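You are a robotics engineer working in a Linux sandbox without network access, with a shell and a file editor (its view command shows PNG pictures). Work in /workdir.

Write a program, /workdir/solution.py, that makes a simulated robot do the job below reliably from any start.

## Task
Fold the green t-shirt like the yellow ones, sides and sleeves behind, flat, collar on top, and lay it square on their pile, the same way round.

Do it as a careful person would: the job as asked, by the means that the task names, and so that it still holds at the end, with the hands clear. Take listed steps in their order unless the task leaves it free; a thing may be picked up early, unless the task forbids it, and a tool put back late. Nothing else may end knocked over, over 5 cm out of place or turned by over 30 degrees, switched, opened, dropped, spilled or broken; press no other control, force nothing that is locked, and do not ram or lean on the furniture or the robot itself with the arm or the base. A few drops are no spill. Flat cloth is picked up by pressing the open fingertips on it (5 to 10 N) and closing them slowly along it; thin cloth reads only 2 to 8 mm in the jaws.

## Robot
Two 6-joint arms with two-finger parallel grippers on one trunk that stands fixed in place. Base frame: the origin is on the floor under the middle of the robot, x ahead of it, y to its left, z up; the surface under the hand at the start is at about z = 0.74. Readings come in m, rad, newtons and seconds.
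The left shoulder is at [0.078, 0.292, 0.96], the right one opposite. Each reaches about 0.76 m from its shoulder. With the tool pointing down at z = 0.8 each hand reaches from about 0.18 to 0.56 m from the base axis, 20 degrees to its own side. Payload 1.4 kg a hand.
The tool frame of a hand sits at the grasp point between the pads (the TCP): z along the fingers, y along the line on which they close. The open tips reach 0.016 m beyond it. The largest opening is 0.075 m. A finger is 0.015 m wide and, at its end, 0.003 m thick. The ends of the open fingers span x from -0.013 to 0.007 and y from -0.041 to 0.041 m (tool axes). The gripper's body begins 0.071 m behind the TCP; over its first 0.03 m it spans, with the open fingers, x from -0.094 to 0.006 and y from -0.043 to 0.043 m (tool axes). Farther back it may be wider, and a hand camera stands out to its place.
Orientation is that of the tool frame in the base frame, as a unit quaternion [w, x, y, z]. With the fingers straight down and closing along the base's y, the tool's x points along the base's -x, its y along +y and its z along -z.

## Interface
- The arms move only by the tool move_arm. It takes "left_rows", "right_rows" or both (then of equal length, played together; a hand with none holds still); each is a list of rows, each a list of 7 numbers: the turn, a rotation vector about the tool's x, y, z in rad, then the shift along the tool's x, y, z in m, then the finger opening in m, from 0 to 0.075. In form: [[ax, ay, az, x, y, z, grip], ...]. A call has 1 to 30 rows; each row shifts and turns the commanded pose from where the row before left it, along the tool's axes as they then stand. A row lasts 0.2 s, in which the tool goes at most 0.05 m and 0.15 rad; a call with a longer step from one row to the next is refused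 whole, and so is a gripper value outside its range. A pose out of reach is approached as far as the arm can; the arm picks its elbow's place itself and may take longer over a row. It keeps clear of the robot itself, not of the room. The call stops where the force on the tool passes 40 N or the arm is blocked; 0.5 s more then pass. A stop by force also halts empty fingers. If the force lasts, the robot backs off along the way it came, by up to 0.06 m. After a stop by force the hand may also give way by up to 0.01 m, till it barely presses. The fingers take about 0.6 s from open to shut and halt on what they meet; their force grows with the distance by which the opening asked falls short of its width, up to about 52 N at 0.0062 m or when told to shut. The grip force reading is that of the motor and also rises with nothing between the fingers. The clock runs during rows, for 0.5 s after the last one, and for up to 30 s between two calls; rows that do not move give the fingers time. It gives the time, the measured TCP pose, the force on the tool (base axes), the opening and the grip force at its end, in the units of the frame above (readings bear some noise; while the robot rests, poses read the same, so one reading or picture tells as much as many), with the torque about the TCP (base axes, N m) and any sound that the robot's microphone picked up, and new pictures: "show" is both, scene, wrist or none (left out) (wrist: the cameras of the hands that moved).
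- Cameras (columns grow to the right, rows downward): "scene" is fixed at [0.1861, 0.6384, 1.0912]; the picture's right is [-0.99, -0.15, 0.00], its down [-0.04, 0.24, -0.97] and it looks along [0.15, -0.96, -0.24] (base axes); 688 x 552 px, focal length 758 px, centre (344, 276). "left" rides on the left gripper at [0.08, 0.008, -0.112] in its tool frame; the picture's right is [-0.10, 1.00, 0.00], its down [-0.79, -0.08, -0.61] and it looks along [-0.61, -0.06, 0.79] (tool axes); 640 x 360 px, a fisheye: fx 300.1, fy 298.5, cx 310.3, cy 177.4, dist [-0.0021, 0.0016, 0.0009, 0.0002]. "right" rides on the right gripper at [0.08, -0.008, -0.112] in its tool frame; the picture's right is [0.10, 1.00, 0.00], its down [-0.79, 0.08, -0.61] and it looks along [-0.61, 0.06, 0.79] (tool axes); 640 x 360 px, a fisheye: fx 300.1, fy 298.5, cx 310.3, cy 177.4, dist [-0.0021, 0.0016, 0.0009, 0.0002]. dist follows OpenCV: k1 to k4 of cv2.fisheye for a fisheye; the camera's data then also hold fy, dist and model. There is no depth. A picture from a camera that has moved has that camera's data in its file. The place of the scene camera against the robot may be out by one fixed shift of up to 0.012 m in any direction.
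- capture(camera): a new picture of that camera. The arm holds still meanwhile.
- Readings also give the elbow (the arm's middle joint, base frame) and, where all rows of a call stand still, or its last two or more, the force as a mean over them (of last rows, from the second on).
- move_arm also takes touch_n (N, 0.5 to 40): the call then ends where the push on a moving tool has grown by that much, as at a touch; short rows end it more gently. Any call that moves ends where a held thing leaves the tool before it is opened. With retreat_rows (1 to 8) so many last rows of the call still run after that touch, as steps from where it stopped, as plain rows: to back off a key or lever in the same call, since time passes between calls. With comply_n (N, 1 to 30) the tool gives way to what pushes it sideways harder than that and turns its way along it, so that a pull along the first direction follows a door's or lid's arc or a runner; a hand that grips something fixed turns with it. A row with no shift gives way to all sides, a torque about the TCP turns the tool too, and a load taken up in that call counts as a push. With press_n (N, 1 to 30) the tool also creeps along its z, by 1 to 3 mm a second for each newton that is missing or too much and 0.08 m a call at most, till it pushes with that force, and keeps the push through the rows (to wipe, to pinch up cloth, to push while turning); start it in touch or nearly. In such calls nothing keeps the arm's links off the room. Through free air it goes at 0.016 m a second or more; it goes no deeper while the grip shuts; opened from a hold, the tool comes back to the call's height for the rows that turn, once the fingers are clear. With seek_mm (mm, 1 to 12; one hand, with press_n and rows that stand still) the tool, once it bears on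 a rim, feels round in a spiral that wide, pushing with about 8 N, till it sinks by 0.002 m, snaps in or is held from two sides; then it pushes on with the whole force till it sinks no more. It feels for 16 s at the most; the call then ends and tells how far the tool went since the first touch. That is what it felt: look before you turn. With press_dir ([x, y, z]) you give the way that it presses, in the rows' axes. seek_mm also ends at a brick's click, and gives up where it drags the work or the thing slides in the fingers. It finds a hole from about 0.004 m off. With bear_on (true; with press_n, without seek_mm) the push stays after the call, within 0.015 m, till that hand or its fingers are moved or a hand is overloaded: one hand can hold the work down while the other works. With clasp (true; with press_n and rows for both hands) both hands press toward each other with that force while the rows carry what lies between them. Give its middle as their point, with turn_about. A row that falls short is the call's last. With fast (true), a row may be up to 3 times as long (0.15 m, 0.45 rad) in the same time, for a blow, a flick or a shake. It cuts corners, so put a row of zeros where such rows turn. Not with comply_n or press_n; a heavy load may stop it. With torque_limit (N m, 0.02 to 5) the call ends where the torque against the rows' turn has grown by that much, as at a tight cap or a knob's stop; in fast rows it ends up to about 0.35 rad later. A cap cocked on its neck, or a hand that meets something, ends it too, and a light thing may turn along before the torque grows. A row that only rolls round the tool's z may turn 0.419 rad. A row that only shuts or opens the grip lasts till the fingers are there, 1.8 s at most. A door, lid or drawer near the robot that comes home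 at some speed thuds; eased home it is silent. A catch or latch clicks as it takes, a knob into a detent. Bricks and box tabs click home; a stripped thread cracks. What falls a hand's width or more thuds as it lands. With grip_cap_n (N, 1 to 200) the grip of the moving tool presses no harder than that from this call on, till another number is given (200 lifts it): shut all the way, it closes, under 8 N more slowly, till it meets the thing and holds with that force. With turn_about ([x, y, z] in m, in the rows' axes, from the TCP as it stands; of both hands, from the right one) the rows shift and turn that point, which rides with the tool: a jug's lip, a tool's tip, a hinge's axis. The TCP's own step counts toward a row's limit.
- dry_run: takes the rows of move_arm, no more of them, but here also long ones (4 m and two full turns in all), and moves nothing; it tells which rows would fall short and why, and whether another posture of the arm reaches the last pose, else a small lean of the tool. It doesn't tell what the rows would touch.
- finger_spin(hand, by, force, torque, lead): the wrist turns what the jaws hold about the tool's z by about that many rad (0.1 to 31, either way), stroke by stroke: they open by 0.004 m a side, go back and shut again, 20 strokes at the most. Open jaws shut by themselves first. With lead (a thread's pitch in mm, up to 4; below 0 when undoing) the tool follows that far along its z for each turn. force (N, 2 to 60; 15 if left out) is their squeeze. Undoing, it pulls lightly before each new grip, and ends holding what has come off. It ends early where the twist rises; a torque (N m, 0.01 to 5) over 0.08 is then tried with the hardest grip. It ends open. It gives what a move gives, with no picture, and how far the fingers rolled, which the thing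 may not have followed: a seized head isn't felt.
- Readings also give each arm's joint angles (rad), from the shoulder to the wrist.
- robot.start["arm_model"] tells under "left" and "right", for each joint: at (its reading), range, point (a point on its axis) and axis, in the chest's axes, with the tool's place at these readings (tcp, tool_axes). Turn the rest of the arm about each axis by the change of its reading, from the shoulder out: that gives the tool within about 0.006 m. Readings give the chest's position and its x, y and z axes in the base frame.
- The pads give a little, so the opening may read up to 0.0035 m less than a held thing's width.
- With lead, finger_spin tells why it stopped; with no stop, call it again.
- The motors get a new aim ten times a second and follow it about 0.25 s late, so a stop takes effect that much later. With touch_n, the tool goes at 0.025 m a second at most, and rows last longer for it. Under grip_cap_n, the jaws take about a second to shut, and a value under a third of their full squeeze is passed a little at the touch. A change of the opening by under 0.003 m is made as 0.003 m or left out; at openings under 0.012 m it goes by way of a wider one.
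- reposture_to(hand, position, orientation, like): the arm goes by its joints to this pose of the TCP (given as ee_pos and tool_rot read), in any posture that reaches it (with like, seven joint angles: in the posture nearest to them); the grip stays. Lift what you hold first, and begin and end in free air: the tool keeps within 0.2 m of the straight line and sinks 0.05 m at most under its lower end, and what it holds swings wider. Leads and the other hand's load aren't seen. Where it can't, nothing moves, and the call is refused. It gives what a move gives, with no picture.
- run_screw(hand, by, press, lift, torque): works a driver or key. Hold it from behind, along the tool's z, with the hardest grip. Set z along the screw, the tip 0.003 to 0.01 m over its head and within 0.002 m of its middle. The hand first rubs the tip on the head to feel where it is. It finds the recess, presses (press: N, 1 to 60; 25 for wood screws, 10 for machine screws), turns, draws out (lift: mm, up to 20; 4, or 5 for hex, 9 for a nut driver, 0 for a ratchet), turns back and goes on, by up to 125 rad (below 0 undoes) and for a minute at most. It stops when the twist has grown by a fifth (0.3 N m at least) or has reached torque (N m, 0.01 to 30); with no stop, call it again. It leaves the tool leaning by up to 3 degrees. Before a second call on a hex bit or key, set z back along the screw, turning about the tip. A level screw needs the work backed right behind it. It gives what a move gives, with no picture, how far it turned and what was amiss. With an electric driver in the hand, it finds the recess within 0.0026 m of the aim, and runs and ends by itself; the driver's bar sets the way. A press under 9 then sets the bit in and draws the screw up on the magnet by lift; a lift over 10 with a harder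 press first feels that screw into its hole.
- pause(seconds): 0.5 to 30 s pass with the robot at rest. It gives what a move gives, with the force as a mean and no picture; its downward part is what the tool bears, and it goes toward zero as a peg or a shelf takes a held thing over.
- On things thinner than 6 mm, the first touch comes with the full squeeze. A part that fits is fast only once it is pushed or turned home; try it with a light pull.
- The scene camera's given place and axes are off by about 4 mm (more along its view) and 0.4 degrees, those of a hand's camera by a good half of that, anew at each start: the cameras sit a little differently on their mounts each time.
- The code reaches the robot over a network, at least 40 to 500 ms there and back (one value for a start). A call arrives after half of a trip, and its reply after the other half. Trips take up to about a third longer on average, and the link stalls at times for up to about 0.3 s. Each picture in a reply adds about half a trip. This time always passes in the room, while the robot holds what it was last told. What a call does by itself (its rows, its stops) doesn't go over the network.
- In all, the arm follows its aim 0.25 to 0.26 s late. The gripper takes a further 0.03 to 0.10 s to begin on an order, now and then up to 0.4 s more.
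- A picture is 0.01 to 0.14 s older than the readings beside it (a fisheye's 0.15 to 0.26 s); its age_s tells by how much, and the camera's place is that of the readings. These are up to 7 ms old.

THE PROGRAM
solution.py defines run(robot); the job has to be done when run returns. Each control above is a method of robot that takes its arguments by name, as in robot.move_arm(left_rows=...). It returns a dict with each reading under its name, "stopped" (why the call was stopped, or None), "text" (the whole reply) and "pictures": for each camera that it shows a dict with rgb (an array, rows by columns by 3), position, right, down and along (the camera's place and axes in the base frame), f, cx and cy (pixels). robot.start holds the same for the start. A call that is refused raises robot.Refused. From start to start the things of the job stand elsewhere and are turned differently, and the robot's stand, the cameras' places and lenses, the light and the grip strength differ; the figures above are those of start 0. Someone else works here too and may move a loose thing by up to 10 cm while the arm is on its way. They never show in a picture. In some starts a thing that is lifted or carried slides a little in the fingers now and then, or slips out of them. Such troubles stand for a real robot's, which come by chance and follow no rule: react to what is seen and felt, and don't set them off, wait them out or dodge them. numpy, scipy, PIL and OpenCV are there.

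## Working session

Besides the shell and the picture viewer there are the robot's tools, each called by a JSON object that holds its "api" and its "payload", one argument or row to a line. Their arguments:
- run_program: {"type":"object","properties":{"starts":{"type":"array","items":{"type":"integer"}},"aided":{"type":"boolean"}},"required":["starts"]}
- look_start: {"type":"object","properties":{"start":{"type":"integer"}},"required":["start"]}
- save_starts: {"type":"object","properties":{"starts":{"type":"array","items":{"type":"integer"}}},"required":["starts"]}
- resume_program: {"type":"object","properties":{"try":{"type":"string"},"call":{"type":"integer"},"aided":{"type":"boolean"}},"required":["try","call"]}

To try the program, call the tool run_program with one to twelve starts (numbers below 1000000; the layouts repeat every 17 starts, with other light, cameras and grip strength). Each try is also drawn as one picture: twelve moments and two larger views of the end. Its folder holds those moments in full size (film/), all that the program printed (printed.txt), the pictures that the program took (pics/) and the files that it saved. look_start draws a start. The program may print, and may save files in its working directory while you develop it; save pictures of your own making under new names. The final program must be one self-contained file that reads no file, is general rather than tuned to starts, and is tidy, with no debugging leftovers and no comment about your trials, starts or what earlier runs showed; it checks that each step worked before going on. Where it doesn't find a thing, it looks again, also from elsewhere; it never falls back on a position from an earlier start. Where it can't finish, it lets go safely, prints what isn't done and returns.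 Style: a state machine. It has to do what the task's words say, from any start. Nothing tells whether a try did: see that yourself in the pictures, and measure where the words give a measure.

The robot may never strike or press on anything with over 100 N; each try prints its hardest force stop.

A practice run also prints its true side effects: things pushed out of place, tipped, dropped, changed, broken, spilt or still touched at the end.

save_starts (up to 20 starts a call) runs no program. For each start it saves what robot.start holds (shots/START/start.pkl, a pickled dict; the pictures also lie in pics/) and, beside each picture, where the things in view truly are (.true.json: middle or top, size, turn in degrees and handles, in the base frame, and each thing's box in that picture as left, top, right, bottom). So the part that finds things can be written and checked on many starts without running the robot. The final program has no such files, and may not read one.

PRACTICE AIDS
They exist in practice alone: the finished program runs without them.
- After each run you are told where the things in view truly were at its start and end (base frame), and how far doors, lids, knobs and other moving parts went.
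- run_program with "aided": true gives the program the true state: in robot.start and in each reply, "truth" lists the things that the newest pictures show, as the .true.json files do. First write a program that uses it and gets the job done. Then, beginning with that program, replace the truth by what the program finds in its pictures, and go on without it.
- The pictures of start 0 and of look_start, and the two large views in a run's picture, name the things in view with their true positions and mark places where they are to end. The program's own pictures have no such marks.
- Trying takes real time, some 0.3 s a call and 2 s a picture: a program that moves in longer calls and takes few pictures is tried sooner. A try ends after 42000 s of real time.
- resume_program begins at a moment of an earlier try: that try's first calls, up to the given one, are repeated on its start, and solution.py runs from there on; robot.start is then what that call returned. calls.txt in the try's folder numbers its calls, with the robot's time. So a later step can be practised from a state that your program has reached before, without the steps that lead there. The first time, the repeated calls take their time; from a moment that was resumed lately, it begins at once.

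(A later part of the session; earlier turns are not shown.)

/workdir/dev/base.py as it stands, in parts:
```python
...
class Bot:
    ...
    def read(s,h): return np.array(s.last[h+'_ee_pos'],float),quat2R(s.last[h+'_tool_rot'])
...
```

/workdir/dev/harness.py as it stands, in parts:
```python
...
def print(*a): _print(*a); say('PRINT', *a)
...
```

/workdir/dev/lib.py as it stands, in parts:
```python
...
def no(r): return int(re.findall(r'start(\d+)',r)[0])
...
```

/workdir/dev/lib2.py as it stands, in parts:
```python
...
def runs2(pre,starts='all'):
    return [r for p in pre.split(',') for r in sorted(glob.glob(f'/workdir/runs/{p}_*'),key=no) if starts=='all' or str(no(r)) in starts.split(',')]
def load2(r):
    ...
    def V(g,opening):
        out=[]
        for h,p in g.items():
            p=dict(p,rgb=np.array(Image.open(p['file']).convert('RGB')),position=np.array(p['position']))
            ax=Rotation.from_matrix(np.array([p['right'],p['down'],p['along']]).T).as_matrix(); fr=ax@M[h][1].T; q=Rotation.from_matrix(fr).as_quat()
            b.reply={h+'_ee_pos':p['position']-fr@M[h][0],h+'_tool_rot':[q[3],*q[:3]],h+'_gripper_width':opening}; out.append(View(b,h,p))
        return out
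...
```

View /workdir/dev/v.png

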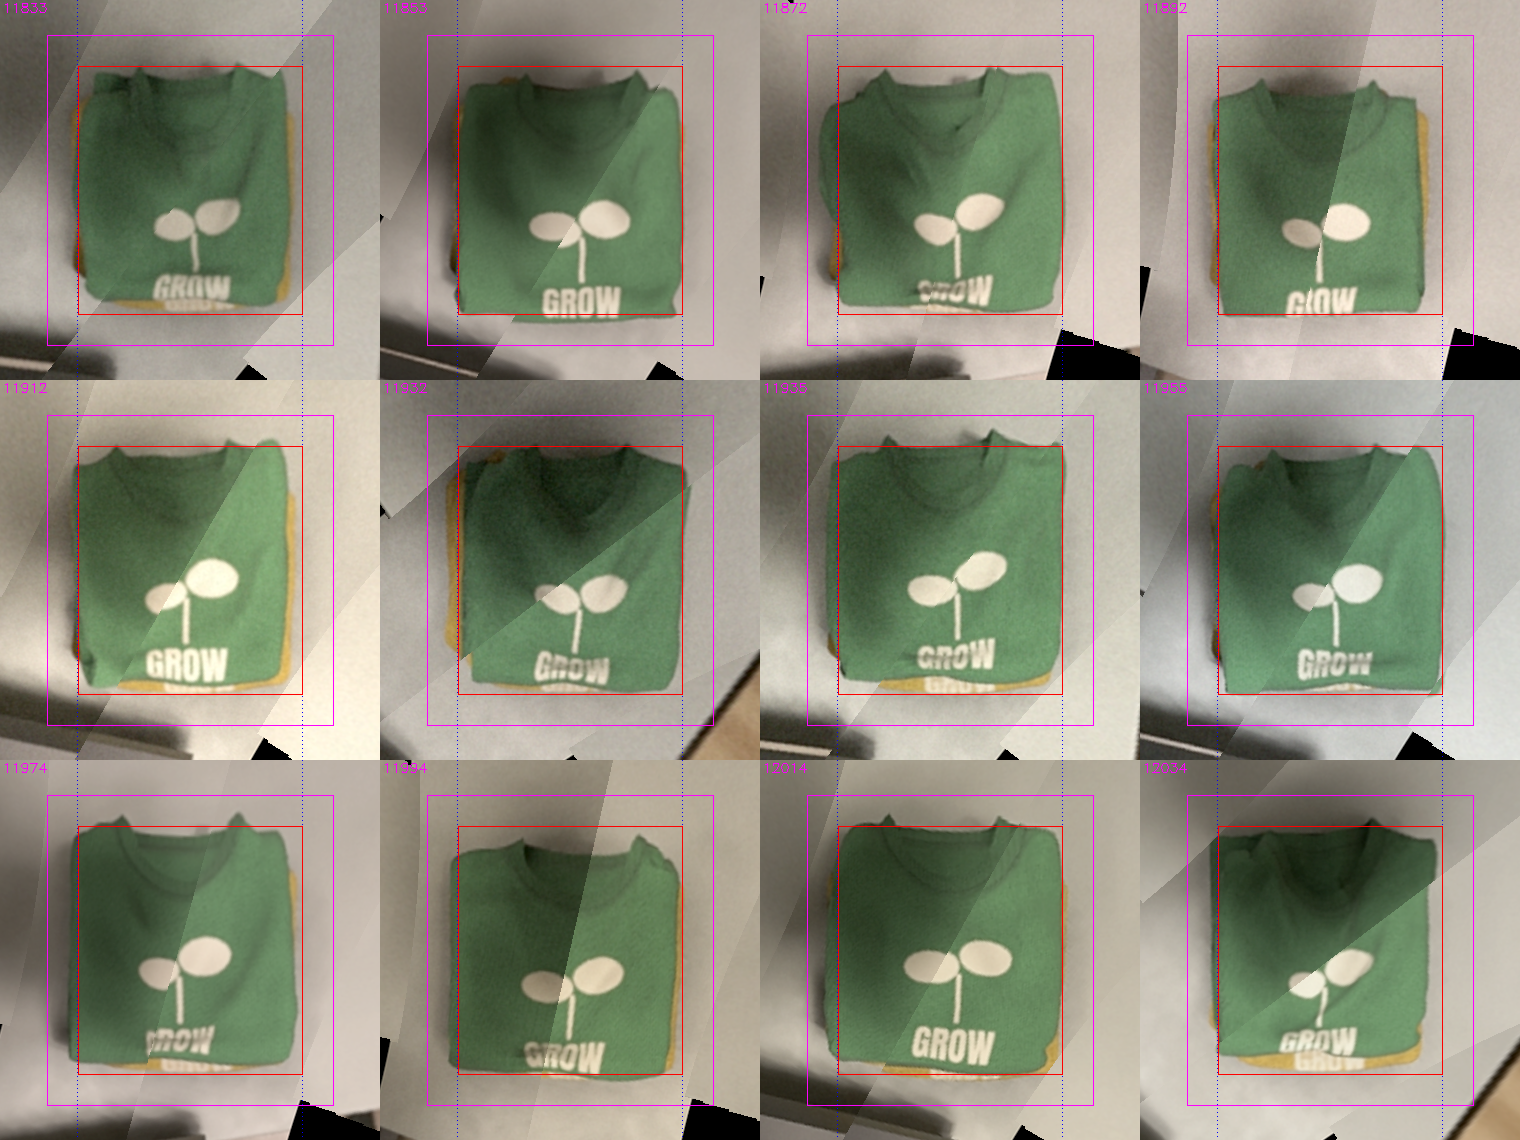

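View /workdir/dev/v2.png

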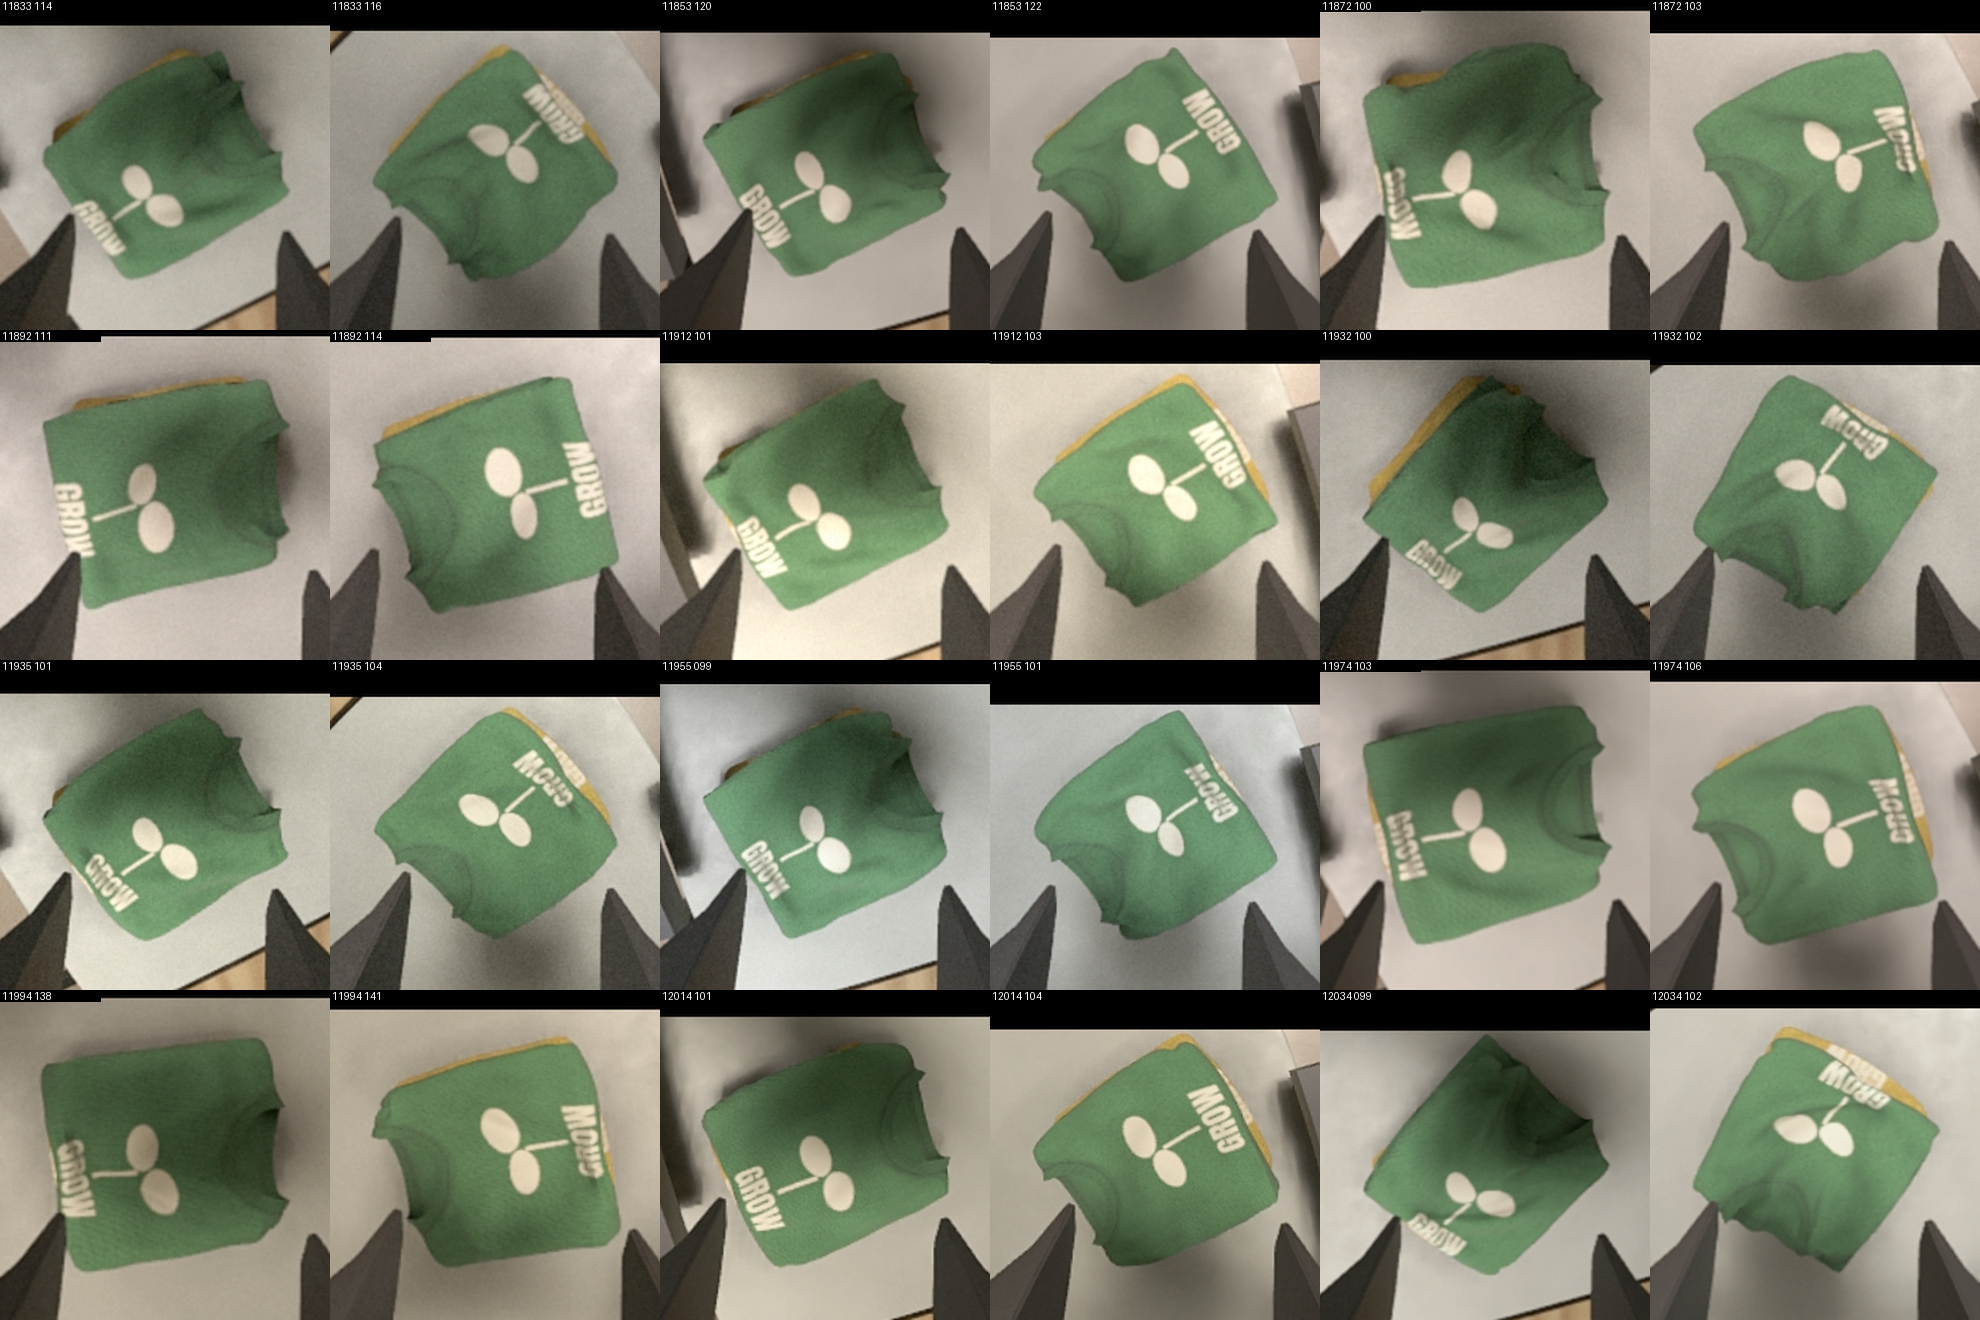

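```bash
cd /workdir; grep -nE "open\(|pickle|truth|np\.load|imread|imwrite|import " solution.py; grep -niE "#.*(start [0-9]|trial|earlier run|debug|todo)" solution.py; python -c "import ast;ast.parse(open('solution.py').read());print('parses')"; sed -n 1,24p runs/040_start11853/calls.txt | cut -c1-220
```

```text
2:import cv2
3:import numpy as np
4:from scipy.optimize import least_squares
5:from scipy.spatial.transform import Rotation
parses
1 1.8 s move_arm
2 2.8 s move_arm
3 5.3 s move_arm
4 6.3 s move_arm
5 9.5 s move_arm
6 10.6 s move_arm
7 14.0 s move_arm
8 15.0 s move_arm
9 18.6 s move_arm
10 19.6 s move_arm
11 21.6 s move_arm
12 23.4 s move_arm
13 25.3 s move_arm
14 26.6 s move_arm
15 28.3 s move_arm
16 29.3 s move_arm
17 33.8 s move_arm
18 34.8 s move_arm
19 36.8 s move_arm
20 38.6 s move_arm
21 39.9 s move_arm
22 43.5 s move_arm
23 44.7 s move_arm
24 46.3 s move_arm
```

```bash
cd /workdir/dev && cat > c53.py <<'EOF'
from lib2 import *
# what the extra calls were: counts of looks over the shirt, looks round the pack, and close looks before a pinch
for r in runs2('039,040'):
    D=load2(r); high=lambda g:all(p['position'][2]>1.0 for p in g.values())
    seq=''.join(('O' if len(g)==2 else 'r') if high(g) else ('B' if len(g)==2 else list(g)[0][0].upper()) for g in D['G'][2:])
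    print(no(r),len(open(r+'/calls.txt').read().splitlines()),seq.replace('rr','o'),flush=True)
EOF
OMP_NUM_THREADS=1 python c53.py
```

```text
11628 82 oOBOBOBOBBooRoRo
11648 82 oOBOBOBOBBooRoRo
11669 98 oOBOBOBOBROBBooRoRo
11687 94 oOBOBOBOBBooRoRoRo
11707 82 oOBOBOBOBBooRoRo
11726 82 oOBOBOBOBBooRoRo
11744 88 oOBOBLOBOBBooRoRo
11757 82 oOBOBOBOBBooRoRo
11780 82 oOBOBOBOBBooRoRo
11786 82 oOBOBOBOBBooRoRo
11800 74 oOBOBOBBooRoRo
11829 88 oOBOBLOBOBBooRoRo
11833 94 oOBOBOBOBBooRoRoRo
11853 99 oOBOBOBOBBooRoRoRo
11872 83 oOBOBOBOBBooRoRo
11892 90 oOBOBOBOBOBBooRoRo
11912 82 oOBOBOBOBBooRoRo
11932 82 oOBOBOBOBBooRoRo
11935 82 oOBOBOBOBBooRoRo
11955 82 oOBOBOBOBBooRoRo
11974 82 oOBOBOBOBBooRoRo
11994 112 oOBOBOBOBROBBOBBooRoRo
12014 83 oOBOBOBOBBooRoRo
12034 82 oOBOBOBOBBooRoRo
```

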